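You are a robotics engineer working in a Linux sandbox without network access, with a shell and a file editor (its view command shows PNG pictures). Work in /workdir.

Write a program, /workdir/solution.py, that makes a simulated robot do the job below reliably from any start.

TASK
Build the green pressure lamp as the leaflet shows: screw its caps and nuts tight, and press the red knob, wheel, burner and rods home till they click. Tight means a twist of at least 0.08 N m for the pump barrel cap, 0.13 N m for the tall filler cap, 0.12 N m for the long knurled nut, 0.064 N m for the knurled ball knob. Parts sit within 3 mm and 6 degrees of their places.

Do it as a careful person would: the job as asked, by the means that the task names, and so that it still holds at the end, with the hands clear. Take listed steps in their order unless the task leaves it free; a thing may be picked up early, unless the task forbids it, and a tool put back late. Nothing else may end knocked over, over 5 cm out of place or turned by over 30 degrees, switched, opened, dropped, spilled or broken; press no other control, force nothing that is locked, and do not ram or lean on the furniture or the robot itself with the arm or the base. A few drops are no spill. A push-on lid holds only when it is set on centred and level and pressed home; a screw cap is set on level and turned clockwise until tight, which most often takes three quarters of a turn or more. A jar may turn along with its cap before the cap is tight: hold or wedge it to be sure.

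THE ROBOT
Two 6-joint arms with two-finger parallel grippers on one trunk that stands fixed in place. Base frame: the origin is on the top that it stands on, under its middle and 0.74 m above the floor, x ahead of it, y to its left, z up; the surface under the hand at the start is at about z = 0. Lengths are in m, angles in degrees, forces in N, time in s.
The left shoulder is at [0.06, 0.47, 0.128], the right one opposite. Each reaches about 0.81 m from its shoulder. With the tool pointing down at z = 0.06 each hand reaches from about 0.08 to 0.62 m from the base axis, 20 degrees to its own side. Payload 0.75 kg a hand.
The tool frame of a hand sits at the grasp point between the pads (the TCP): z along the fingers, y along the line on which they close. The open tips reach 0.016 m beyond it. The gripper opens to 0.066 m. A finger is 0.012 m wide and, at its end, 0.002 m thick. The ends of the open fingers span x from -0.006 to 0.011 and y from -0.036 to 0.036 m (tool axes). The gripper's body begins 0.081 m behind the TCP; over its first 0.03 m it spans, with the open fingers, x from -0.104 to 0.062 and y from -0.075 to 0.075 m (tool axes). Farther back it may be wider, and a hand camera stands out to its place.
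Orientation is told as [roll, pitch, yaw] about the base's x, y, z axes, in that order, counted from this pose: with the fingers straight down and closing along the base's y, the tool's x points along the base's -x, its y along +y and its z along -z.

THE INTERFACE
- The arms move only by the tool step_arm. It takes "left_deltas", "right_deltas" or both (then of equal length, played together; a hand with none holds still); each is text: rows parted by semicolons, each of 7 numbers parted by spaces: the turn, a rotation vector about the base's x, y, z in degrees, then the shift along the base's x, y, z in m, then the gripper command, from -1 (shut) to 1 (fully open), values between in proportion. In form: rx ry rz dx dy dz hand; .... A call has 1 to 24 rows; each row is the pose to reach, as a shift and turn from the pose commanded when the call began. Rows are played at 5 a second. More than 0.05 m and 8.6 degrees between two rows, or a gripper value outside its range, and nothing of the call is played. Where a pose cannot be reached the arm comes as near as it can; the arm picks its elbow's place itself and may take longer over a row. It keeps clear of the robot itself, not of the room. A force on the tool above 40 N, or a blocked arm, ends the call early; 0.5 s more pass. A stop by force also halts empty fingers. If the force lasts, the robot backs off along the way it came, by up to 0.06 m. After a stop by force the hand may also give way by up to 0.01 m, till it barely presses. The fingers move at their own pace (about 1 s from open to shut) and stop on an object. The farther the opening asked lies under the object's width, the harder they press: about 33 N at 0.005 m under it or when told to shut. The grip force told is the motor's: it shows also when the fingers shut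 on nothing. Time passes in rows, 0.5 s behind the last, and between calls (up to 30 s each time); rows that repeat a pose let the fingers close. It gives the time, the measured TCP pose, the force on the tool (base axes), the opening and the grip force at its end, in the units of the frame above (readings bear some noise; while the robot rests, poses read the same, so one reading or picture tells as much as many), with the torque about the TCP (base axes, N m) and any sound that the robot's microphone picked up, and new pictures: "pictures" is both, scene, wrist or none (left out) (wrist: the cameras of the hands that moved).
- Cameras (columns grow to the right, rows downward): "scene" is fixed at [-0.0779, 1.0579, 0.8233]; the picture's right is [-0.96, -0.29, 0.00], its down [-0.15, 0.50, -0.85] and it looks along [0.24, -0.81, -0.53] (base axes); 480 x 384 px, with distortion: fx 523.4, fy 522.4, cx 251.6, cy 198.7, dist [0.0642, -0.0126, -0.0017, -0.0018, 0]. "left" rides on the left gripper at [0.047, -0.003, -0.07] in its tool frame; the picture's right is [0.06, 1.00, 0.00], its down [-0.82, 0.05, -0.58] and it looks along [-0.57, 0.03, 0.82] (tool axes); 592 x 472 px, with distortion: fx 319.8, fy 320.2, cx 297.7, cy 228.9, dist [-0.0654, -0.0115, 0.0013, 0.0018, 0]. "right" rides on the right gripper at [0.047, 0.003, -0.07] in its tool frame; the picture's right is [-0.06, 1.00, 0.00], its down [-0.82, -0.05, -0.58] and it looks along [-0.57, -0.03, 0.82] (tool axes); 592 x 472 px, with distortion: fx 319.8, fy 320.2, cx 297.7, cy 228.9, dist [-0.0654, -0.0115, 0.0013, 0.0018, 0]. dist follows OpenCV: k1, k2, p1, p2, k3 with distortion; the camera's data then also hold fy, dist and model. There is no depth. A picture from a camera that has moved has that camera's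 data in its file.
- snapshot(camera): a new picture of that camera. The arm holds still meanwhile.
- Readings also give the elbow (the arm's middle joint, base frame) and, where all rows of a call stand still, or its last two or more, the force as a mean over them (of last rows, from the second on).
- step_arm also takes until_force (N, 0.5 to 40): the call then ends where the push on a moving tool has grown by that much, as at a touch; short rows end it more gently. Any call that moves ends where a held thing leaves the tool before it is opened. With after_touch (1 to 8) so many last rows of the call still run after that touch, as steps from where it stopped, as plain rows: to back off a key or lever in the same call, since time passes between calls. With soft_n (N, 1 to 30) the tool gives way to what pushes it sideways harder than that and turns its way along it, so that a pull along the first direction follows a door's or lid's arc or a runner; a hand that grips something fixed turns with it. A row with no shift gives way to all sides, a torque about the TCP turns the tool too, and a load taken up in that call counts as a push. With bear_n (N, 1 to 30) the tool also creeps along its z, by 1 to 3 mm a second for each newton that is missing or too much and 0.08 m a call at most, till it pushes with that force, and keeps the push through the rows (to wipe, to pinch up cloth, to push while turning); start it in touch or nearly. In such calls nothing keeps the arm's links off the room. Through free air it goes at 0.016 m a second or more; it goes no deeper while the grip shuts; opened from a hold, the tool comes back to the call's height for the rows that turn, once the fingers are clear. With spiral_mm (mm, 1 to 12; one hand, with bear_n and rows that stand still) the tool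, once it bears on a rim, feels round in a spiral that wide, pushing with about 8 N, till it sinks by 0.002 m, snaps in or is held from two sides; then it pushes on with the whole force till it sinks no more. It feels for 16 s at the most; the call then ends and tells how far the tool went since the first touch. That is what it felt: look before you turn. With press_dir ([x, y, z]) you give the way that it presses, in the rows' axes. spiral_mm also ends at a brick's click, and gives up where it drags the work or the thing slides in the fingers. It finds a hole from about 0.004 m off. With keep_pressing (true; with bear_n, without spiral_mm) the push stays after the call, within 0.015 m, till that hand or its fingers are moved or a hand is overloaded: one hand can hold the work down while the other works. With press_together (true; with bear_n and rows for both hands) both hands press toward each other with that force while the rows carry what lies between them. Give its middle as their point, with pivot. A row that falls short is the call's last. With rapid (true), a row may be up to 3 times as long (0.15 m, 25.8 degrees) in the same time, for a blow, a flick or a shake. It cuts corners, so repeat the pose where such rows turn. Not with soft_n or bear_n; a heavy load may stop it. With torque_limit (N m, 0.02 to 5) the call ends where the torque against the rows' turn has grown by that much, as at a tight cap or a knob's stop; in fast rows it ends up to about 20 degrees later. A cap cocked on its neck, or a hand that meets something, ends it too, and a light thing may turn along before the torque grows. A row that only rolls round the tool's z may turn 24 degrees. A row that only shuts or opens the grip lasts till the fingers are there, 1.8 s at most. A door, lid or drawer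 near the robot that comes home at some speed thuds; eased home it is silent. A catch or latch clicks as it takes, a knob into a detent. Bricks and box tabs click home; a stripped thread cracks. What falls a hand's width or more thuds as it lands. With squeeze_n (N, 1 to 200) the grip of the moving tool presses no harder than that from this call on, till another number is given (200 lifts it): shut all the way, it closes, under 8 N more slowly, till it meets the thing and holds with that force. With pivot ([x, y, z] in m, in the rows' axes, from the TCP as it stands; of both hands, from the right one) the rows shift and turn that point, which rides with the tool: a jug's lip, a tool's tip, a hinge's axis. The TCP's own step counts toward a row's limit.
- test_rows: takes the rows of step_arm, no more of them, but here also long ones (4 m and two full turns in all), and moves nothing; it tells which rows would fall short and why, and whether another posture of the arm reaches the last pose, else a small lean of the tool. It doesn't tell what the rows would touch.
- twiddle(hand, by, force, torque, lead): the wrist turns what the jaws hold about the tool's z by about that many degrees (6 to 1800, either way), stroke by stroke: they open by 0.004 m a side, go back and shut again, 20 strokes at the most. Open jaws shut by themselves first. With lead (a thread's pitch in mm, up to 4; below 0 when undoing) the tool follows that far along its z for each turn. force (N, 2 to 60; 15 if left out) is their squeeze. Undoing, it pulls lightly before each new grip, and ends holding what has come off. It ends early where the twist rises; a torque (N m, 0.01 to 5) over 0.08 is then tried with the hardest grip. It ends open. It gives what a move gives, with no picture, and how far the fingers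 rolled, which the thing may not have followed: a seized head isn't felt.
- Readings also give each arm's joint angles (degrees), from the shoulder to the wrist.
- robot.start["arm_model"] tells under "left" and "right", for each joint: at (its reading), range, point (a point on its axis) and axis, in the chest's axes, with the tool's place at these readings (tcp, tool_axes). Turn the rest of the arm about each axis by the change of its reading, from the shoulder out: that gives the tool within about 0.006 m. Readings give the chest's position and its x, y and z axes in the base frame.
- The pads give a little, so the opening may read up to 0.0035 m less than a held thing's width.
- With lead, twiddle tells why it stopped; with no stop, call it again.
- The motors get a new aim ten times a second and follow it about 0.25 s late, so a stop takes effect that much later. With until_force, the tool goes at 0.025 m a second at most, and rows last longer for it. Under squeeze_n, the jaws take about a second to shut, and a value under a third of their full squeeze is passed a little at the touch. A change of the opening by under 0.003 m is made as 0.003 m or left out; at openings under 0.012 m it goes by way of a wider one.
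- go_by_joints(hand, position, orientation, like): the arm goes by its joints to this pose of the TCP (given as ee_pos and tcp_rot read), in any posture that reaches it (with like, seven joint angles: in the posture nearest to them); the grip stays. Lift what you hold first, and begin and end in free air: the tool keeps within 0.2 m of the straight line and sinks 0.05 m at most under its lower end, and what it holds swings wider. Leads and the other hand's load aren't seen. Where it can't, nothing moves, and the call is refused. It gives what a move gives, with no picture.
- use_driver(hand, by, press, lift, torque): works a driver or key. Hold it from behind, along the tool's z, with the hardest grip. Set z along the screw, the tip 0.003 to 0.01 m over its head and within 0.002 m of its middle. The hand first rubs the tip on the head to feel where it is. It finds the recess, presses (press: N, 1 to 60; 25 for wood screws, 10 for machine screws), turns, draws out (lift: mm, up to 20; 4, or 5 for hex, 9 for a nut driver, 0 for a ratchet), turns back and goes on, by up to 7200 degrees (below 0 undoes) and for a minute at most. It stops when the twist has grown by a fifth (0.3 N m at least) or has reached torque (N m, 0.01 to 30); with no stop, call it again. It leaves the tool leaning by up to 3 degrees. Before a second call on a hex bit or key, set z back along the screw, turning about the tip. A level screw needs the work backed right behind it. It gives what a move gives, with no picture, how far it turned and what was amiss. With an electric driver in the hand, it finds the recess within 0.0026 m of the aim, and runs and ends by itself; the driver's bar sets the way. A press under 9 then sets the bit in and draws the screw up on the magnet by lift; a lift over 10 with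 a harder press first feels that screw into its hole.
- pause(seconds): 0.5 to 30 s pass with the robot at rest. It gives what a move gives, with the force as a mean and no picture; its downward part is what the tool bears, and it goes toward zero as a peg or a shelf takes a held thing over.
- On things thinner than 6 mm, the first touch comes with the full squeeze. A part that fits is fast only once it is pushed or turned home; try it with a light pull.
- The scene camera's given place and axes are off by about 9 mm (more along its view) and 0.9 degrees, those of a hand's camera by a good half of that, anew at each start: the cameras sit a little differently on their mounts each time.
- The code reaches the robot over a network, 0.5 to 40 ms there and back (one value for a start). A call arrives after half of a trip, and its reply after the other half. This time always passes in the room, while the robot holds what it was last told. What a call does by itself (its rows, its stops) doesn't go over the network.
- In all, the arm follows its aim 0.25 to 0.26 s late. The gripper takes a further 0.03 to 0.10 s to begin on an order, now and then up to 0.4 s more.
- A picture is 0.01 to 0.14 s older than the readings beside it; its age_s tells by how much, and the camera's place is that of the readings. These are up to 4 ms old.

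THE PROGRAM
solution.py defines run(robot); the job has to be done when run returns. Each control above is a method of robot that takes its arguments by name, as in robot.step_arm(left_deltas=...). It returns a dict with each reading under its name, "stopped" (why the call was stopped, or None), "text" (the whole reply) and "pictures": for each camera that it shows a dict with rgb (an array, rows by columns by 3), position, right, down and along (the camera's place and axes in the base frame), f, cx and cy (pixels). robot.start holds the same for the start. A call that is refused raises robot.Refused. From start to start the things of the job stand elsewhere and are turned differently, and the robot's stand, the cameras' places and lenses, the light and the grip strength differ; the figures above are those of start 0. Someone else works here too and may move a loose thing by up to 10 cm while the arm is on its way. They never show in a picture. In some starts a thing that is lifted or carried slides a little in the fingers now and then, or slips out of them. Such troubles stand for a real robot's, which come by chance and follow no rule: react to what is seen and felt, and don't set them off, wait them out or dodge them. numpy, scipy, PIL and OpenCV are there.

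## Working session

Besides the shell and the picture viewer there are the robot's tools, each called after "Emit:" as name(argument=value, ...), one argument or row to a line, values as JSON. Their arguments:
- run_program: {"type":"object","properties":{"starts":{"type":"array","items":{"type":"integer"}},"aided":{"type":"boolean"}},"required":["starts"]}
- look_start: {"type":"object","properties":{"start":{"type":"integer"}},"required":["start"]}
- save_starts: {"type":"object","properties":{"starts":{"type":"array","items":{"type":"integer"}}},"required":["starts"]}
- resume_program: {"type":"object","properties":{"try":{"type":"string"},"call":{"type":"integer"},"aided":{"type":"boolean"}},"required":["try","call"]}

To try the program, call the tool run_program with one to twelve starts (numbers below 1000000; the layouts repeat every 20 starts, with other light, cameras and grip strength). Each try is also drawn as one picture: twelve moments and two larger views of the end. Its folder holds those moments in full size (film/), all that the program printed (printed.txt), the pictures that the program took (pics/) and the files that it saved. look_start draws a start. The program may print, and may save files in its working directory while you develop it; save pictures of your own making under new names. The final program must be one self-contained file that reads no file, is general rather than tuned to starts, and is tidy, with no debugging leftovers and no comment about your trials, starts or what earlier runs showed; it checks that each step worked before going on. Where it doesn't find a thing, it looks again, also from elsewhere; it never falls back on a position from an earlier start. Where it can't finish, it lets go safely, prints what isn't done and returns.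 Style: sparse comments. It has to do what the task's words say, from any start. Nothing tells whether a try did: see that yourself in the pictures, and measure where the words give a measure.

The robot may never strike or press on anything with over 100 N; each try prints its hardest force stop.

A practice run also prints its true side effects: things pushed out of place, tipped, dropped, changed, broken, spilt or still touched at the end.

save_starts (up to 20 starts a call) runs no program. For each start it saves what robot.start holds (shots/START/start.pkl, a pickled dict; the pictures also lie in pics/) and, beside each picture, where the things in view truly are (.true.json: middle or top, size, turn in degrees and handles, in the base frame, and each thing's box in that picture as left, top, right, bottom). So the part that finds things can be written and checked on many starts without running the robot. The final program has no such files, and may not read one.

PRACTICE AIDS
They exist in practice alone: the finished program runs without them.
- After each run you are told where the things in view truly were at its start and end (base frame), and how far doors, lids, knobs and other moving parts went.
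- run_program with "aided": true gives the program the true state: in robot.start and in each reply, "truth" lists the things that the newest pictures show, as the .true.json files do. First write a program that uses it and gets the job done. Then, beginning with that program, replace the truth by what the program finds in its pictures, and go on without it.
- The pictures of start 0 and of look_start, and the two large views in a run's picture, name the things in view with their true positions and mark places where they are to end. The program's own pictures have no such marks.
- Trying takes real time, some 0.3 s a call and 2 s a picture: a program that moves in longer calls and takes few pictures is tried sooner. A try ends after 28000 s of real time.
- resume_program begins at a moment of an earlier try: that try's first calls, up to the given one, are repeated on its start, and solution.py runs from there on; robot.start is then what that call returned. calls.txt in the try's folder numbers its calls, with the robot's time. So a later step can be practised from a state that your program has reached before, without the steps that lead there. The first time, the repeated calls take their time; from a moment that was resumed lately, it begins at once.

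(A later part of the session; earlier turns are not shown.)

```bash
cd /workdir/dev; cat pa_hands.py
```

```text
# ---------------------------------------------------------------- handling

GIVE = 1 / np.array([60, 265, 300, 15, 45, 15])


def slippage(arm, shift, turn):
    """How a held part may have slid and swung between the pads."""
    L = lever(PAD - arm.held.local[:3, 3])
    return L @ spread(shift * np.array([1, 0.1, 1]), turn * np.array([0.7, 1, 0.35])) @ L.T


def observe(arm, part, near, far, shove=0):
    """Looks at a part with both cameras; the tank may have been shoved by some millimetres."""
    world, tank = arm.world, arm.world.things['tank']
    views = [world.snap(arm.other), world.snap(arm)]
    if shove:
        world.jostle(shove)
        track(views, tank, spread(0, 0), spread([7, 7, 0], [0, 0, 6]))
    if shove > 1:
        spin(views, tank, 36)
        world.jostle(1.5)
        world.fit(views, world.stack(tank), 0.3)
    for view in views:
        view.placed = world.register(view)
    if part is arm.held:
        world.fit(views[:1], arm.fingers, 0.45, spread(0.2, 0.2))
    found = track(views, part, near, far)
    say('   observe', part.name, found, pose(part.T), 'local', pose(part.local))  #D
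    return found


def check_load(arm, grip, scale=0.3, swings=()):
    """Finds how the part lies in the fingers; it may have swung by some of the angles."""
    world, part = arm.world, arm.held
    if not grip.holds(arm):
        raise Trouble(f'the {part.name} has slipped out')
    if observe(arm, part, slippage(arm, scale, 1.5 * scale), slippage(arm, 5, 10)) or not len(swings):
        return
    views, known = [arm.other.view, arm.view], [t for t in world.things.values() if t is not part]
    ghosts = [part.at(arm.T @ frame(PAD, rot(Y * angle)) @ shifted(part.local, -PAD)) for angle in swings]
    shares = [share * count / (count + 10) for share, count in (polish(g, views, known, spread(3, 5)) for g in ghosts)]
    say('   swings', np.array(shares))  #D
    if max(shares) > enough(part):
        part.local = inv(arm.T) @ ghosts[np.argmax(shares)].T
        track(views, part, slippage(arm, 1.5, 3) + spread(0.5, 1), slippage(arm, 5, 10))


def approach(arm, grip, part, grasp, seated=False):
    """Brings the open fingers round the part."""
    travel(arm, arm.solve(shifted(part.T @ grasp, headroom(grip, part) * Z)), min(grip.wide, OPEN))
    view, far = look(arm), spread([6, 6, 0.5], np.array([2, 2, 8]) + 5 * np.abs(part.T[:3, 2]))
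    if not seated and not track([view], part, spread([0.7, 0.7, 0.2], 0.7), far):
        arm.world.lose(part)
        raise Trouble(f'the {part.name} is not where it was')
    line(arm, shifted(part.T @ grasp, 15 * MM * Z))
    track([look(arm)], part, spread(0.2, 0.2), spread([1, 1, 0.3], 0.5) if seated else spread([2, 2, 0.3], 1))
    steer(arm, shifted(part.T @ grasp, 10 * MM * Z), PAD, 2, 3 * MM)
    goal = shifted(part.T @ grasp, -1.2 * MM * Z)
    if lower(arm, goal, PAD) > 3.5 * MM:
        raise Trouble(f'the fingers do not get round the {part.name}')
    if arm.force[2] < 7:
        steer(arm, goal, PAD, 2)
    say('   at grasp', pose(inv(part.T @ grasp) @ arm.T))  #D


def close(arm, grip, part, squeeze=HARD):
    arm.grip(0, squeeze_n=squeeze)
    say('   gripped', 'opening %.1f' % (arm.opening / MM), arm.force)  #D
    if grip.width and not grip.holds(arm):
        raise Trouble(f'the {part.name} is not between the fingers')


def unthread(world, step):
    """How far the part has to rise to be clear of the lamp."""
    d = world.things[step.name].T[:3, 3] - step.place.pose(world)[:3, 3]
    return max(step.place.lift(world) - d[2], 0) * (norm(d[:2]) < 15 * MM)


def take(arm, step, part, grasp):
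    """Grips the part and lifts it."""
    approach(arm, step.grip, part, grasp)
    close(arm, step.grip, part)
    local, rise = inv(arm.T) @ part.T, max(headroom(step.grip, part), unthread(arm.world, step))
    arm.held, part.firm = part, False
    part.local = shifted(local, -Y * apply(local, apply(grasp, PAD))[1])
    arm.world.put(part.name, part.local, slippage(arm, 1, 2) + spread(0.3, 0.7), arm)
    line(arm, shifted(arm.T, rise * Z), 8 * MM)


def bear(arm, force):
    """Makes the hand push down with about that force."""
    middle, play = arm.lag(arm.q)
    arm.slack = -np.sign(force * arm.J[2]) * [0, 1, 1, 0, 0, 0]
    arm.send([chain(arm.q + middle + arm.idle + arm.slack * play - force * GIVE * arm.J[2])[0]])


def relax(arm):
    bear(arm, 0)


def release(arm, grip, host):
    part = arm.held
    relax(arm)
    T = part.T
    arm.grip(grip.loose)
    arm.held = None
    arm.world.put(part.name, inv(host.T) @ T, spread(1, 2), host)


def bring(arm, grip, place, falls):
    """Takes the held part through its gates and down to its place."""
    world, part = arm.world, arm.held

    def over(height):
        R = place.pose(world, part)[:3, :3]
        return frame(apply(world.things[guide].T, point) + (height - mouth) * Z, R) @ inv(part.local)

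    def tip():
        return apply(part.local, mouth * Z)

    for k, (mouth, guide, point) in enumerate(place.gates):
        for height in (9 * MM, 4.5 * MM):
            if above(arm, over(height), tip()) > -1.5 * MM or not k:
                if k:
                    lower(arm, over(height), tip())
                else:
                    line(arm, over(np.clip(above(arm, over(0), tip()), height, height + 3 * MM)), 8 * MM)
                steer(arm, over(height), tip(), 2, 2 * MM)
                check_load(arm, grip)
        room, last = place.heights(world)[k], k == len(place.gates) - 1
        depth, beyond = (room, -0.5 * MM if falls else 6 * MM) if last else (3 * MM, 0)
        for attempt in range(6):
            aside = heading(2.4 * attempt) * 0.45 * MM * max(attempt - 1, 0) ** 0.7
            steer(arm, shifted(over(2 * MM), aside), tip())
            say('   gate', k, pose(part.T), 'off', (apply(arm.T, tip()) - apply(over(0), tip())) / MM)  #D
            short = lower(arm, shifted(over(-depth - beyond), aside), tip()) - beyond
            say('   down', pose(part.T), 'short %.1f' % (short / MM), arm.force)  #D
            if short < min(0.5 * depth, 3 * MM) + 3 * MM * falls:
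                if depth > 8 * MM:
                    check_load(arm, grip, 1)
                if depth <= 8 * MM or above(arm, over(0), tip()) < -0.3 * depth:
                    break
            relax(arm)
            world.jostle(1)
            line(arm, shifted(arm.T, (5 * MM - above(arm, over(0), tip())) * Z), 6 * MM)
            check_load(arm, grip, 1)
        else:
            raise Trouble(f'the {part.name} does not go on')
    world.jostle(0.7)


def move(world, step, plan):
    """Takes the part, unless it is in hand already, and puts it at the plan's place."""
    arm, grip, part, swings = plan.arm, step.grip, world.things[step.name], np.arange(-60, 61, 10) * DEG

    def post_watcher():
        gates = plan.place.heights(world)
        stages = [shifted(plan.target, h * Z) for h in (gates[-1] + 6 * MM, gates[0] * (len(gates) > 1))]
        postures = column(arm, plan.target @ plan.grasp, plan.lift) + column(arm, part.T @ plan.grasp, headroom(grip, part))
        watch(arm.other, part, stages, plan.grasp, grip.width, postures)

    post_watcher()
    if arm.held is None:
        take(arm, step, part, plan.grasp)
        check_load(arm, grip, 1, swings)
    for _ in range(3):
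        slid = gap(inv(part.local), plan.grasp)
        if norm(slid[:3]) > 5 * MM or norm(slid[3:]) > 8 * DEG:
            plan = choose(world, step)
            post_watcher()
        before = part.local
        travel(arm, arm.solve(shifted(plan.target, plan.lift * Z) @ inv(part.local)))
        check_load(arm, grip, 1, swings)
        if norm(gap(inv(part.local), inv(before))[:3]) < 4 * MM:
            break
    falls = step.falls and plan.place is step.place
    bring(arm, grip, plan.place, falls)
    release(arm, grip, world.things[plan.place.host])
    sunk = plan.place.pose(world)[2, 3] - part.T[2, 3]
    part.local = shifted(part.local, (sunk - step.deeper if falls else max(sunk, 0)) * Z)
    withdraw(arm)
    part.firm = observe(arm, part, spread(0.3, 0.5), spread([4, 4, 2 + 5 * falls], 4))


# ---------------------------------------------------------------- pressing and screwing

STIFF, FIRM, SPARE = 0.07, 0.1, 0.085
PITCH = 1.15 * MM


def get_hold(world, step, turning):
    """Brings the arm that suits best round a part that rests in its place. Gives it, its grasp and its stroke."""
    part, grip, choices = world.things[step.name], step.grip if turning else step.ledge, []
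    for arm in world.arms:
        G = rolls(arm, grip, part) if turning else grasps(grip)
        cost, Q = reaches(arm, grip, part, G)
        cost, angle = sweeps(cost + 130 * G[..., 2, 1] ** 2 + TILTS[:, None] / (20 * DEG), Q) if turning else (
            cost + np.abs(LEANS)[:, None, None] / (15 * DEG), np.zeros(cost.shape))
        k = np.unravel_index(cost.argmin(), cost.shape)
        say('  hold', arm.side, 'cost %.1f lean %.0f turn %.0f angle %.0f' % (cost[k], (TILTS if turning else LEANS)[k[0]] / DEG, k[-1] * (7.5 if turning else 15), angle[k] / DEG), Q[k] / DEG)  #D
        choices.append((cost[k], arm, G[k], angle[k]))
    cost, arm, grasp, angle = min(choices, key=lambda choice: choice[0])
    if not np.isfinite(cost):
        raise Trouble(f'neither arm can get at the {part.name}')
    postures = [arm.solve(part.T @ grasp @ frame(R=rot(Z * a))) for a in np.linspace(0, angle, 7)]
    watch(arm.other, part, [part.T], grasp, grip.width, postures + column(arm, part.T @ grasp, headroom(grip, part)))
    approach(arm, grip, part, grasp, True)
    return arm, grasp, angle


def press(world, step):
    """Pushes the part down, ever harder, until it clicks."""
    part, grip = world.things[step.name], step.ledge
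    arm, grasp, _ = get_hold(world, step, False)
    close(arm, grip, part)
    if step.offset(world)[2] > 2.5 * DEG:
        part.local = inv(part.parent.T) @ step.place.pose(world, part)
        steer(arm, part.T @ grasp, PAD, 3, 3 * MM)
    lower(arm, shifted(part.T @ grasp, -8 * MM * Z), PAD)
    start = arm.T
    for force in range(6, 50, 3):
        bear(arm, force)
        say('     press', force, (apply(arm.T, PAD) - apply(start, PAD)) / MM, arm.force, (angles(arm.command) - arm.q) / DEG, world.sounds)  #D
        if world.clicked() or norm(arm.force) > 35 or norm(apply(arm.T, PAD) - apply(start, PAD)) > 14 * MM:
            break
    relax(arm)
    arm.grip(grip.loose)
    withdraw(arm)
    step.settle(world, step.deeper * (step.twist > 0 or not world.clicked()))
    observe(arm, part, spread([0.3, 0.3, 1], 1), spread(1, 2), 1.5)
    if not world.clicked():
        raise Trouble(f'the {part.name} does not click')


class Stroke:
    """One turn of a cap, made with the last joint alone."""

    def __init__(self, arm):
        self.arm, self.start, self.angle = arm, arm.q[5], 0.0

    def twist(self):
        """The torque that the hand turns with, beyond its joint's friction."""
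        return -self.arm.moment @ self.arm.reading[:3, 2] - 0.05

    def to(self, angle, pace=8 * DEG, **options):
        """Turns clockwise to an angle from the start; returns whether the hand was let through."""
        arm = self.arm
        turns = np.linspace(0, angle - self.angle, 2 + int(abs(angle - self.angle) / pace))
        free = arm.send([arm.command @ frame(R=rot(Z * a)) for a in turns[1:]], **options)
        self.angle = angle if free else arm.q[5] - self.start
        say('     turn', free, '%.1f %.1f' % (self.angle / DEG, (arm.q[5] - self.start) / DEG), apply(arm.T, AXLE) / MM, arm.force, 'twist %.2f lag %.2f op %.1f' % (self.twist(), (angles(arm.command) - arm.q)[5] / DEG, arm.opening / MM), truly())  #D
        return free

    def tighten(self, angle, pace, twist, stiff, push):
        """Turns fast while the cap runs freely. Once it is stiff, the hand pushes down to keep the tank from turning
        along, and turns in small steps until the cap bears well over the twist or the fingers slide on it.
        Returns the most that it bore."""
        last, most, slow, strained = 0.0, 0.0, 5 * stiff, 0
        while self.angle < angle + (5 if slow else -1) * DEG and strained < 8 and most < twist + SPARE:
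            if slow and push:
                bear(self.arm, push)
                self.angle, push = self.arm.q[5] - self.start, 0
            if slow:
                self.to(self.angle + 1.5 * DEG)
            elif not self.to(min(self.angle + 16 * pace, angle), pace, torque_limit=0.11):
                slow = 6
            last, most = self.twist(), max(most, (last + self.twist()) / 2)
            slow = max(slow - 1, 4 * (last > STIFF))
            strained += most > max(twist, FIRM)
        return most


def screw(world, step):
    """Turns the part clockwise, stroke by stroke, until it is down and bears its twist."""
    part, tank, grip = world.things[step.name], world.things['tank'], step.grip
    arm, grasp, angle = get_hold(world, step, True)
    borne, held, squeeze, push = 0.0, 0, step.squeeze, 65 * step.twist * (step.squeeze == HARD)
    for turns in np.arange(0, 10, angle / (2 * np.pi)):
        relax(arm)
        close(arm, grip, part, squeeze)
        world.fixed.add(step.name)
        stroke, low = Stroke(arm), step.offset(world)[1] < 1.4 * MM
        borne = stroke.tighten(angle, (4 if low else 14) * DEG, step.twist, borne > STIFF, push)
        held += borne > max(step.twist, FIRM)
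        tight = held == 3 or borne > step.twist + SPARE
        if (borne > STIFF or turns > 7) and borne < FIRM:
            squeeze = min(1.2 * squeeze, HARD)
        relax(arm)
        arm.grip(grip.loose)
        part.local = shifted(part.local, -PITCH * stroke.angle / (2 * np.pi) * Z * (step.offset(world)[1] > 0))
        observe(arm, part, spread([0.2, 0.2, 0.6], [0.3, 0.3, 0]), spread([1, 1, 2], [1, 1, 0]), 1 + (borne > STIFF))
        step.settle(world, step.deeper)
        say('   stroke', tight, 'borne %.2f' % borne, pose(part.local), 'tank', pose(tank.T), truly())  #D
        if tight or world.popped():
            break
        stroke.to(0, 22 * DEG)
        # The tank creeps along with the cap; gripping a little to one side draws it back.
        back = np.cross(part.T[:3, 3] - tank.T[:3, 3], Z) * np.clip(rotvec(tank.T[:3, :3])[2] / 4, -DEG, DEG)
        steer(arm, shifted(part.T @ grasp, back - 1 * MM * Z), AXLE, 3)
    withdraw(arm)
    observe(arm, part, spread(0.5, 0.5), spread([1, 1, 2], 1), 1.5)
    if world.popped():
        raise Trouble(f'what the {part.name} is screwed to has come loose')
    if not tight or step.offset(world)[1] > 2 * MM:
        raise Trouble(f'the {part.name} is not tight')
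```

```bash
cd /workdir/dev; cat pb_job.py; cat p0_head.py; cat dbg.py; cat exp9.py; cat ed.py
```

```text
# ---------------------------------------------------------------- the job

TRIES = 10


def free_hand(arm, step):
    """Gets the hand out of whatever it was at. What it holds is put down at a station, or else right where it is."""
    world, part, grip = arm.world, arm.held, step.grip
    relax(arm)
    if part is not None and grip.holds(arm):
        try:
            line(arm, shifted(arm.T, (unthread(world, step) + 1 * MM) * Z), 8 * MM)
            return move(world, step, choose(world, step, direct=False))
        except Trouble:
            if arm.held is not None and grip.holds(arm):
                lower(arm, shifted(arm.T, -arm.T[2, 3] * Z), PAD)
                release(arm, grip, world.board)
    if arm.held is not None:
        arm.held = None
        world.lose(part)
    if arm.hand < -0.99:
        arm.grip(arm.opening + 6 * MM)
    if Room(arm).margins(arm.q[None], arm.opening)[0] < 0.7 * WIDE:
        withdraw(arm)


def set_in(world, step):
    """Takes the part a stage nearer to its place; returns whether it rests there."""
    if step.name not in world.things:
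        seek(world, step)
    part = world.things[step.name]
    if part.parent not in world.arms:
        if not part.firm or (part.parent is None and (part.T[2, 2] < 0.9 or part.name == 'ball')):
            inspect(world, part)
        if step.rests(world):
            return True
    move(world, step, choose(world, step))
    part.firm = part.firm and (step.rests(world) or part.parent is world.board)
    return part.firm and step.rests(world)


def advance(world, step):
    """Does the next thing for this part; returns whether the part is done."""
    if step.ledge and world.clicked() and step.name in world.things:
        world.fixed.add(step.name)
    if step.name not in world.fixed and not set_in(world, step):
        return False
    step.settle(world, step.deeper)
    if step.ledge and (world.popped() if step.twist else not world.clicked()):
        press(world, step)
    if step.twist:
        screw(world, step)
    step.settle(world, 0)
    return True


def build_in(world, step):
    world.sounds.clear()
    world.setbacks = 0
    for _ in range(TRIES):
        try:
            if advance(world, step):
                return True
        except world.troubles as trouble:
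            print(f'{step.name}: {trouble}')
            say('TROUBLE', trouble, '' if isinstance(trouble, Trouble) else traceback.format_exc())  #D
            world.setbacks += 1
            world.kit[step.name].firm = False
            for arm in sorted(world.arms, key=lambda arm: arm.held is None):
                with contextlib.suppress(*world.troubles):
                    free_hand(arm, step)
    return False


def run(robot):
    world, todo = World(robot), list(STEPS)
    try:
        survey(world)
        while todo and build_in(world, todo[0]):
            todo.pop(0)
    except world.troubles as trouble:
        print(trouble)
    for arm in world.arms:
        with contextlib.suppress(*world.troubles):
            park(arm)
    print('Not done: ' + ', '.join(step.name for step in todo) if todo else 'The lamp is built.')
"""Builds the green pressure lamp with two arms, guided by their hand cameras."""
import contextlib
import copy
import itertools
import re

import cv2
import numpy as np
from scipy.linalg import block_diag
from scipy.spatial import ConvexHull, cKDTree
from scipy.spatial.transform import Rotation

cv2.setNumThreads(1)
MM = 1e-3
DEG = np.pi / 180
X, Y, Z = np.eye(3)
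norm = np.linalg.norm


class Trouble(Exception):
    """A step went wrong; it may be tried again."""


# ---------------------------------------------------------------- poses (4 x 4, metres and radians)

def rot(v):
    return cv2.Rodrigues(np.asarray(v, float))[0]


def rotvec(R):
    return Rotation.from_matrix(R).as_rotvec()


def frame(t=(0, 0, 0), R=None):
    T = np.eye(4)
    T[:3, 3] = t
    if R is not None:
        T[:3, :3] = R
    return T


def spot(x, y, z, yaw=0.0):
    """A level pose, from millimetres and degrees."""
    return frame(np.array([x, y, z]) * MM, rot(Z * yaw * DEG))


def inv(T):
    return frame(-T[:3, :3].T @ T[:3, 3], T[:3, :3].T)


def apply(T, P):
    return np.asarray(P) @ T[:3, :3].T + T[:3, 3]


def nudge(T, d):
    """T shifted by d[:3] and turned about its own origin by d[3:], in the outer axes."""
    return frame(T[:3, 3] + d[:3], rot(d[3:]) @ T[:3, :3])


def gap(A, B):
    """The nudge that takes B to A."""
    return np.r_[A[:3, 3] - B[:3, 3], rotvec(A[:3, :3] @ B[:3, :3].T)]


def shifted(T, v):
    return frame(T[:3, 3] + v, T[:3, :3])


def unit(v):
    return v / np.maximum(norm(v, axis=-1, keepdims=True), 1e-12)


def heading(angle):
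    return np.array([np.cos(angle), np.sin(angle), 0.0])


def swing(a, b):
    """The shortest rotation from direction a to direction b."""
    c = np.cross(a, b)
    return rot(unit(c) * np.arctan2(norm(c), a @ b))


def wrap(a, period=2 * np.pi):
    return (a + period / 2) % period - period / 2


def lever(p):
    """Turns a nudge about the point p into the same nudge about the origin."""
    L = np.eye(6)
    L[:3, 3:] = np.cross(np.eye(3), p)
    return L


def carry(T):
    """Turns a nudge in the frame T, about its origin, into one in the outer frame."""
    return lever(T[:3, 3]) @ np.kron(np.eye(2), T[:3, :3])


def spread(shift, turn):
    """A covariance, from deviations in millimetres and degrees."""
    return np.diag(np.r_[np.ones(3) * shift * MM, np.ones(3) * turn * DEG] ** 2)

# ---- development logging
import os, pickle, time, traceback, sys
np.set_printoptions(precision=2, suppress=True, linewidth=200)
START = int(os.getcwd().split('start')[-1]) if 'start' in os.getcwd() else -1
OUT, LOG = open('out.txt', 'w'), open('log.pkl', 'wb')
LIMIT = 1e9
class TimeUp(Exception): pass
class Rec:
    def __init__(s, robot):
        s.r, s.start, s.Refused, s.n, s.clock = robot, robot.start, robot.Refused, 0, 0
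    def __getattr__(s, name):
        def f(**k):
            if s.clock > LIMIT: raise TimeUp()
            try: r = getattr(s.r, name)(**k)
            except s.Refused as e:
                say('REFUSED', name, e); pickle.dump((name, k, str(e)), LOG); raise
            s.n += 1; s.clock = r.get('clock', s.clock); s.truth = r.get('truth')
            pickle.dump((name, k, {**r, 'pictures': {c: {a: b for a, b in p.items() if a != 'rgb'} for c, p in (r.get('pictures') or {}).items()}}), LOG); LOG.flush()
            extra = [l for l in r.get('text', '').split('\n') if l and not l.startswith(('clock', 'left', 'right', 'chest'))]
            if name != 'snapshot' and (extra or r.get('stopped')): say('   >>', name, r.get('stopped'), '|'.join(extra)[:400])
            return r
        return f
REC = None
def say(*a): print('%d/%.0f' % (REC.n, REC.clock) if REC else '', *a, file=OUT, flush=True)
KEY = {'pump cap': 'pump barrel cap', 'filler cap': 'tall filler cap', 'nut': 'long knurled nut', 'ball': 'knurled ball knob'}
NOW = None
def truly():
    return [(t['yaw'], t['centre'][2]) for t in getattr(REC, 'truth', None) or [] if t['name'] == KEY.get(NOW)] if REC and 'truth' in vars(REC) else ''
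def pose(T): return '(%.1f %.1f %.1f|%.1f %.1f %.1f)' % (*T[:3, 3] / MM, *rotvec(T[:3, :3]) / DEG)
_fit = World.fit
def fit_logged(self, views, things, *a, **k):
    before = [t.T for t in things]; cam = views[0].arm.camera()
    q = _fit(self, views, things, *a, **k)
    say('  fit', ''.join(v.arm.side[0] + str(v.n) for v in views), [t.name for t in things] if len(things) < 4 else len(things), '%.2f' % q, self.count, 'cam %.1f' % (norm(gap(cam, views[0].T)[:3]) / MM),
        ' '.join('%s %.1f' % (t.name, norm(gap(t.T, b)[:3]) / MM) for t, b in zip(things, before) if norm(gap(t.T, b)[:3]) > .5 * MM))
    note(self, views, things, q)
    return q
def note(self, views, things, q):
    for view in views: pickle.dump(('fit', view.n, dict(side=view.arm.side, T=view.arm.camera(), q=q, hand={a.side: (a.T, a.opening) for a in self.arms}, fitted=[t.name for t in things], things={n: t.T for n, t in self.things.items()})), LOG)
_track = track
def track(views, part, *a):
    r = _track(views, part, *a); note(views[0].arm.world, views, [part], r); return r
World.fit = fit_logged
_snap = World.snap
def snap_logged(self, arm):
    view = _snap(self, arm); view.n = REC.n; return view
World.snap = snap_logged
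def wrap_run(f):
    def run(robot):
        global REC
        REC = Rec(robot); t0 = time.time()
        pickle.dump(('start', None, {**robot.start, 'pictures': {c: {a: b for a, b in p.items() if a != 'rgb'} for c, p in robot.start['pictures'].items()}}), LOG)
        try: f(REC)
        except Exception: say(traceback.format_exc())
        say('END wall %.0f cpu %.0f' % (time.time() - t0, time.process_time())); LOG.flush()
    return run
def report(world):
    import json, glob
    NAMES={'leather-cupped plunger':'plunger','fuel strainer':'strainer','perforated collar':'collar','burner plate':'plate','brass heat baffle':'baffle','straight generator':'generator','clean glass globe':'globe','frame top ring':'ring','green enamel hood':'hood','pump barrel cap':'pump cap','red pump knob':'knob','tall filler cap':'filler cap','black valve handwheel':'wheel','long knurled nut':'nut','twin-mantle burner':'burner'}
    tr = {NAMES.get(t['name']): np.array(t['centre']) for f in glob.glob(f'/workdir/shots/{START%20}/pics/*.true.json') for t in json.load(open(f))['things']}
    org = np.r_[tr['plate'][:2] - [.11, .175], 0]
    say('SURVEY', ' '.join('%s:%s' % (n, 'MISSING' if n not in world.things else '%.0f' % (norm(apply(world.things[n].T, (world.things[n].cloud.max(0) + world.things[n].cloud.min(0)) / 2) - tr[n] + org) / MM) if n in tr else pose(world.things[n].T)) for n in ZONES))

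import io, glob
class _P(pickle.Pickler):
    def persistent_id(s, o):
        if isinstance(o, Rec): return 'robot'
        if isinstance(o, type) and globals().get(o.__name__) is o and o.__module__ == Rec.__module__: return o.__name__
class _U(pickle.Unpickler):
    def persistent_load(s, k): return REC if k == 'robot' else globals()[k]
def checkpoint(world, tag):
    data = dict(P=world.P, members=[m.side if isinstance(m, Arm) else m.name for m in world.members],
                arms={a.side: {k: v for k, v in vars(a).items() if k not in ('world', 'other', 'fingers', 'held', 'body', 'forearm', 'view')} for a in world.arms},
                things={n: (t.local, None if t.parent is None else t.parent.name, t.slot, t.firm) for n, t in world.kit.items()}, known=list(world.things))
    pickle.dump(data, open('ck_%.1f.pkl' % REC.clock, 'wb')); say('CHECKPOINT', tag)
def restore(robot):
    f = sorted(glob.glob('/workdir/runs/*_start%d/ck_%.1f.pkl' % (START, robot.start['clock'])))[-1]
    d = pickle.load(open(f, 'rb')); world = World.__new__(World)
    world.robot, world.P, world.sounds = robot, d['P'], []
    world.troubles, world.last_seen, world.fixed, world.setbacks = (Trouble, robot.Refused, ValueError), {}, set(), 0
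    world.board = Thing('board', SHAPES['board'])
    world.kit = {name: Thing(name, SHAPES[name.rstrip(' 1234')]) for name in ('tank', *PARTS)}
    for n, (local, parent, slot, firm) in d['things'].items():
        t = world.kit[n]; t.local, t.parent, t.slot, t.firm = local, world.kit.get(parent, world.board if parent == 'board' else None), slot, firm
    world.things = {n: world.kit.get(n, world.board) for n in d['known']}
    world.arms = [Arm.__new__(Arm), Arm.__new__(Arm)]; world.left, world.right = world.arms
    for a, side, o in zip(world.arms, ('left', 'right'), world.arms[::-1]):
        vars(a).update(d['arms'][side]); a.world, a.other, a.held = world, o, None
        a.fingers = [Thing('finger', FINGERS[k], frame(k * Y * a.opening / 2), parent=a) for k in (-1, 1)]
        a.body, a.forearm = Thing('hand', HAND, parent=a), Thing('forearm', FOREARM)
    for a in world.arms: world.snap(a)
    world.members = [getattr(world, n) if n in ('left', 'right') else world.kit[n] for n in d['members']]
    say('RESTORED', f); return world
def begin(robot):
    if robot.start['clock'] > 1: return restore(robot)
    world = World(robot); survey(world); report(world); checkpoint(world, 'survey'); return world
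STEP = {s.name: s for s in STEPS}
def do(world, names):
    global NOW
    for n in names:
        NOW = n; say('STEP', n); t0 = REC.clock
        ok = build_in(world, STEP[n])
        say('RESULT', n, ok, '%.0fs' % (REC.clock - t0), pose(world.things[n].local) if n in world.things else 'lost', world.sounds)
        if not any(a.held for a in world.arms): checkpoint(world, n)
        if not ok: return False
    return True
ALL = [s.name for s in STEPS]
TRIES = 6
LIMIT = 2700
def run(robot):
    world = begin(robot)
    do(world, ALL)
    for a in world.arms: park(a)
run = wrap_run(run)
def sub(f,a,b,n=1):
    s=open(f).read(); assert s.count(a)>=1,(f,a); open(f,'w').write(s.replace(a,b) if n==0 else s.replace(a,b,n))
def between(f,a,b,new):
    s=open(f).read(); i=s.index(a); j=s.index(b,i) if b else len(s); open(f,'w').write(s[:i]+new+s[j:])
```

```bash
cd /workdir/dev; cat p5_world.py; cat t_job.py
```

```text
# ---------------------------------------------------------------- the filter

RANDOM = np.random.default_rng(1)


def explore(J, offsets, merit, S, reach):
    """The pose change that best matches the edges, by rounds of ever finer random trials."""
    k = RANDOM.permutation(len(J))[:260]
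    J, s, inverse = J[k], np.arange(-reach - 4, reach + 5), np.linalg.inv(S)
    trials = RANDOM.normal(size=(150 * reach, len(S))) @ np.linalg.cholesky(S).T
    trials[0] = 0
    for width in np.geomspace(max(reach / 7, 1.5), 1.0, 3 + reach // 8):
        table = (merit[k, None] * np.exp(-0.5 * ((s[:, None] - offsets[k, None]) / width) ** 2)).max(2)
        table[:, [0, -1]] = table.mean(1, keepdims=True) / 2
        table = np.log(1 + table / (table.mean(1, keepdims=True) + 0.1))
        at = np.clip(trials @ J.T + reach + 4.5, 0, len(s) - 1).astype(int)
        score = table[np.arange(len(k)), at].sum(1) * min(0.5, 50 / len(k))
        score -= 0.5 * (trials @ inverse * trials).sum(1)
        best = trials[np.argsort(-score)[:40]]
        scatter = np.linalg.cholesky(np.linalg.inv(4 * inverse + J.T @ J / len(k) / (0.6 * width) ** 2))
        trials = np.r_[best, np.repeat(best, 20, 0) + RANDOM.normal(size=(800, len(S))) @ scatter.T]
    return best[0]


def match(J, offsets, merit, S, z0, d):
    """Draws the change d to the nearest edges; z0 is how far the prior's middle lies behind."""
    for sigma in np.geomspace(1.4, 0.6, 7):
        w = merit * np.exp(-0.5 * ((offsets - (J @ d)[:, None]) / sigma) ** 2)
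        w = w / (w.sum(1, keepdims=True) + 0.15)
        H = (J.T * w.sum(1)) @ J / (2 * sigma) ** 2
        pull = np.linalg.solve(np.eye(len(S)) + H @ S, J.T @ (w * offsets).sum(1) / (2 * sigma) ** 2 + H @ z0)
        d = S @ pull - z0
    return d, pull, H, w.sum(1)


class World:
    """Both arms' errors and all parts' poses, in one Kalman filter that is fed with edges."""

    def __init__(self, robot):
        self.robot, self.members, self.P, self.sounds = robot, [], np.zeros((0, 0)), []
        self.troubles = Trouble, robot.Refused, ValueError, np.linalg.LinAlgError
        self.last_seen, self.fixed, self.setbacks = {}, set(), 0
        self.arms = [Arm(self, side, robot.start) for side in ('left', 'right')]
        self.left, self.right = self.arms
        self.left.other, self.right.other = self.right, self.left
        for arm in self.arms:
            arm.correct(arm.errors, np.r_[-0.335, 0.055, np.zeros(28)])
            self.enrol(arm, arm.UNKNOWN)
        self.loosen(50, 1.5)
        self.board = Thing('board', SHAPES['board'])
        self.kit = {name: Thing(name, SHAPES[name.rstrip(' 1234')]) for name in ('tank', *PARTS)}
        self.things = {'board': self.board}

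    def call(self, control, **arguments):
        reply = self.listen(getattr(self.robot, control)(**arguments))
        for arm in self.arms:
            arm.read(reply)
            keep, k = np.exp(-arm.travel / 0.6), np.arange(len(self.P))[arm.slot][arm.DRIFT]
            self.P[k] *= keep
            self.P[:, k] *= keep
            self.P[np.ix_(k, k)] += (1 - keep ** 2) * arm.WANDER
            arm.correct(np.r_[arm.errors[:-6], keep * arm.errors[-6:]], 0)
        return reply

    def listen(self, reply):
        self.sounds += re.findall(r'snap|click|pop', ' '.join(re.findall(r'(?m)^heard.*', reply['text'])))
        return reply

    def popped(self):
        return self.sounds[-1:] == ['pop']

    def clicked(self):
        return bool(self.sounds) and not self.popped()

    def enrol(self, member, cov):
        member.slot = slice(len(self.P), len(self.P) + len(cov))
        self.members.append(member)
        self.P = block_diag(self.P, cov)

    def loosen(self, shift, turn):
        """Allows for the board having slid."""
        A = np.zeros((len(self.P), 6))
        for arm in self.arms:
            A[arm.slot][arm.BASE] = lever(-arm.base[:3, 3])
        self.P += A @ spread([shift, shift, 0], [0, 0, turn]) @ A.T

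    def put(self, name, local, cov, parent=None):
        """Enters a part afresh."""
        thing = self.things[name] = self.kit[name]
        if thing.slot is None:
            self.enrol(thing, cov)
        thing.local, thing.parent = local, parent
        self.P[thing.slot], self.P[:, thing.slot] = 0, 0
        self.P[thing.slot, thing.slot] = cov
        return thing

    def lose(self, thing):
        thing.local, thing.parent = thing.T, None
        self.last_seen[thing.name] = self.things.pop(thing.name, thing).T

    def update(self, H, miss, noise):
        gain = self.P @ H.T @ np.linalg.inv(H @ self.P @ H.T + noise)
        for member in self.members:
            member.correct(member.state(), (gain @ miss)[member.slot])
        self.P = self.P - gain @ H @ self.P

    def blur(self, thing, cov):
        self.P[thing.slot, thing.slot] += cov

    def jostle(self, shift):
        """Allows for the tank having turned and slid between its cleats, its parts on it, and the board with it."""
        tank, *parts = self.stack(self.things['tank'])
        self.blur(tank, spread([shift, shift, 0], [0, 0, shift]))
        for part in parts:
            self.blur(part, spread(0, [0, 0, 0.4 * shift * (len(part.shapes) > 1)]))
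        self.loosen(0.3 * shift, 0.05 * shift)

    def save(self):
        return self.P.copy(), [member.state() for member in self.members]

    def load(self, saved):
        self.P = saved[0].copy()
        for member, state in zip(self.members, saved[1]):
            member.correct(state, np.zeros(len(self.P))[member.slot])

    def scene(self, eye):
        return [*self.things.values(), *self.left.fingers, *self.right.fingers, *eye.other.bulk(eye.other.q, 0)[2:]]

    def snap(self, arm):
        reply = self.listen(self.robot.snapshot(camera=arm.side))
        arm.view = view = View(reply['pictures'][arm.side], arm.camera(), arm.wood)
        view.arm, view.placed = arm, True
        return view

    def stamp(self, view):
        """Notes where the camera and the hands are now thought to have been for the picture."""
        arm, other = view.arm, view.arm.other
        view.T, view.hands = arm.camera(), arm.bulk(arm.q, arm.opening)[:2] + other.bulk(other.q, other.opening)

    def stack(self, host):
        """A thing with all that stands firm on it."""
        return [host] + [t for t in self.things.values() if t.parent is host and t.firm]

    def register(self, view, things=None, need=0.43):
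        """Fits the picture to what stands firm, with growing allowance for a shoved lamp and for the arm's errors."""
        things = things or [t for t in self.things.values() if t.firm]
        best = before = self.save()
        most = 0.85 * need
        for shove, doubt in ((0, 0), (6, 0), (1, 0.1), (2, 0.2), (4, 0.4), (4, 0.4), (7, 0.7)):
            self.load(before)
            self.P[view.arm.slot, view.arm.slot] += doubt ** 2 * view.arm.UNKNOWN
            self.loosen(20 * doubt, 2 * doubt)
            self.jostle(shove)
            if shove and not doubt:
                self.fit([view], self.stack(self.things['tank']))
            share = self.fit([view], things, few=40 * (shove > 0)) - (0.1 * need + 0.1 * doubt) * (shove > 0)
            if share > most:
                best, most = self.save(), share
            if most > need or shove and best is not before:
                break
        self.load(best)
        self.stamp(view)
        return best is not before

    def fit(self, views, things, need=0.0, floor=spread(0.1, 0.1), few=0):
        """Fits the things' edges to the pictures. Returns the share that matched, counting few more that did not;
        under need, nothing changes."""
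        n, before = len(self.P), self.save()
        dx, share = np.zeros(n), 0.0
        for turn in range(4):
            blocks, A, seen = [], [], []
            for view in views:
                view.T, eye = view.arm.camera(), view.arm.camera_sway(n)
                edges = Edges(view, things, self.scene(view.arm), 6.0 if len(things) > 2 else 4.0)
                seen += [(view, edges)] * (len(edges.P) > 0)
                for i in np.unique(edges.owner):
                    P, g = edges.P[edges.owner == i], edges.push[edges.owner == i]
                    blocks.append(np.c_[g, np.cross(P - P.mean(0), g)])
                    A.append(lever(-P.mean(0)) @ (things[i].sway(n) - eye))
            if sum(len(block) for block in blocks) < 12:
                share = 0.0
                break
            J, A = block_diag(*blocks), np.vstack(A)
            S, z0 = A @ self.P @ A.T + np.kron(np.eye(len(blocks)), floor), A @ dx
            if turn == 0:
                doubt = np.percentile(np.sqrt(((J @ S) * J).sum(1)), 90)
            reach = int(np.clip(2.5 * doubt + 2.5, 3, 45))
            offsets, merit = (np.vstack(v) for v in zip(*[crossings(*pair, reach, 3 if reach < 10 else 6) for pair in seen]))
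            d = np.zeros(len(S))
            if doubt > 1.3:
                near = np.linalg.inv(np.linalg.inv(S) + (turn > 0) * J.T @ J / len(J) / (0.5 * doubt) ** 2)
                d = explore(J, offsets, merit, near, reach)
            d, pull, H, hits = match(J, offsets, merit, S, z0, d)
            dx, share = self.P @ A.T @ pull, hits.sum() / (len(hits) + few)
            for member, state in zip(self.members, before[1]):
                member.correct(state, dx[member.slot])
            doubt = min(doubt, np.percentile(np.abs(J @ d), 90)) / 4
            if doubt < 0.5:
                break
        if share <= need:
            self.load(before)
        else:
            K = self.P @ A.T
            self.P = self.P - K @ np.linalg.solve(np.eye(len(S)) + H @ S, H @ K.T)
            self.P = (self.P + self.P.T) / 2
        for view in views:
            self.stamp(view)
        self.count = [len(edges.P) for _, edges in seen]  #D
        return share
from t_plan import *
import off,traceback
G=vars(off);LOUD=[]
def say_(*a):
    s=' '.join(map(str,a))
    if any(k in s for k in('plan','hold','TROUBLE','watch')): LOUD.append(s)
G['say']=say_;G['traceback']=traceback
B0=frame(np.array([68.6,-194,16.9])*MM,rot(np.array([-46.5,-53.2,-16.7])*DEG));C0=np.array([14,-138,0])*MM
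def full(st,seed=0):
    rb,w=mkworld(st);tr=truth_of(st);o=origin(tr);rnd=np.random.default_rng(st+100*seed)
    for a in w.arms: a.view=View(rb.start['pictures'][a.side],a.camera(),a.wood);a.view.arm=a
    for n,T in HOMES.items(): w.put(n,T,spread(1,1))
    for n in ZONES:
        c=np.array(tr[n]['centre'])-o if n in tr else np.array([-.16,-.04,0]) if n=='ball' else np.array([-.18,-.12,.01])
        if n=='burner':
            if tr[n]['tilt']>10: w.put(n,frame(c*[1,1,0],rot(Z*(tr[n]['yaw']+130)*DEG))@shifted(B0,-C0),spread(1,1))
        elif n=='nut':
            R=rot(Z*rnd.uniform(0,6.3))@rot(Y*90*DEG);c[2]=floor(c)+.0103;w.put(n,frame(c-R@Z*.015,R),spread(1,1))
        else:
            if n=='ball':
                O=np.vstack([apply(t.T,t.cloud) for t in list(w.things.values())[1:]])
                while 1:
                    c=np.r_[rnd.uniform(-.2,-.15),rnd.uniform(-.29,-.02),0]
                    if norm(O[:,:2]-c[:2],axis=1).min()>.035: break
            w.put(n,frame(np.r_[c[:2],floor(c)]),spread(1,1))
    return rb,w
S={}
def look_(arm): arm.view.T=arm.camera();return arm.view
G["spin"]=lambda *a:None
def observe_(arm,part,*a):
    if part is not arm.held and 'T' in S:
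        part.local=inv(part.parent.T)@S.pop('T')
    return True
_move,_press,_screw=move,press,screw
def move_(w,step,plan):
    _rel=G['release']
    def rel(arm,grip,host):
        S['T']=shifted(plan.place.pose(w,arm.held),-step.deeper*Z*(step.falls and plan.place is step.place));_rel(arm,grip,host)
    G['release']=rel
    try:_move(w,step,plan)
    finally:G['release']=_rel
def press_(w,step):
    w.sounds.append('snap');S['T']=shifted(w.things[step.name].T,-step.deeper*Z);_press(w,step)
def screw_(w,step):
    S['n']=0;S['T']=shifted(w.things[step.name].T,-step.deeper*Z);_screw(w,step)
def run_(s,angle,pace,*a):
    s.to(angle,pace);S['n']+=1;return 1.0*(S['n']>1)
def inspect_(w,part):
    _p=G['which_way'];G['which_way']=lambda p,*a:(p.T,.8,True)
    try:_inspect(w,part)
    finally:G['which_way']=_p
_inspect=inspect
_grip=Arm.grip
def grip_(s,o,**k): _grip(s,o or S['width'],**k)
def close_(arm,grip,part,sq=200): S['width']=max(grip.width,1e-4);arm.grip(0)
G.update(look=look_,observe=observe_,track=lambda *a:True,move=move_,press=press_,screw=screw_,inspect=inspect_,close=close_)
Arm.grip=grip_;Stroke.tighten=run_
if __name__=='__main__':
  verbose='-v' in sys.argv
  for st in map(int,[a for a in sys.argv[1:] if a!='-v']):
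    rb,w=full(st%20,st//20);T0=time.process_time()
    for a,y in((w.left,170),(w.right,-250)): aim(a,np.array([0,y,15])*MM,0,65,.3)
    out=[]
    for step in STEPS:
        t0=time.process_time();LOUD.clear();r0=rb.rows
        ok=build_in(w,step)
        P=[s for s in LOUD if 'plan' in s]
        if len(P)>1 or not ok or float(P[0].split('cost ')[1].split()[0])>6: out.append('%s%s[%s]'%(step.name,'' if ok else '!!!',' '.join(s.split(' to ')[0].split()[-1][0]+s.split('cost ')[1].split()[0] for s in P)))
        if verbose or not ok: print(step.name,*LOUD[:12],sep='\n',flush=True)
    for a in w.arms: park(a)
    print('START',st,'%.0fs'%(time.process_time()-T0),' '.join(out),flush=True)
```

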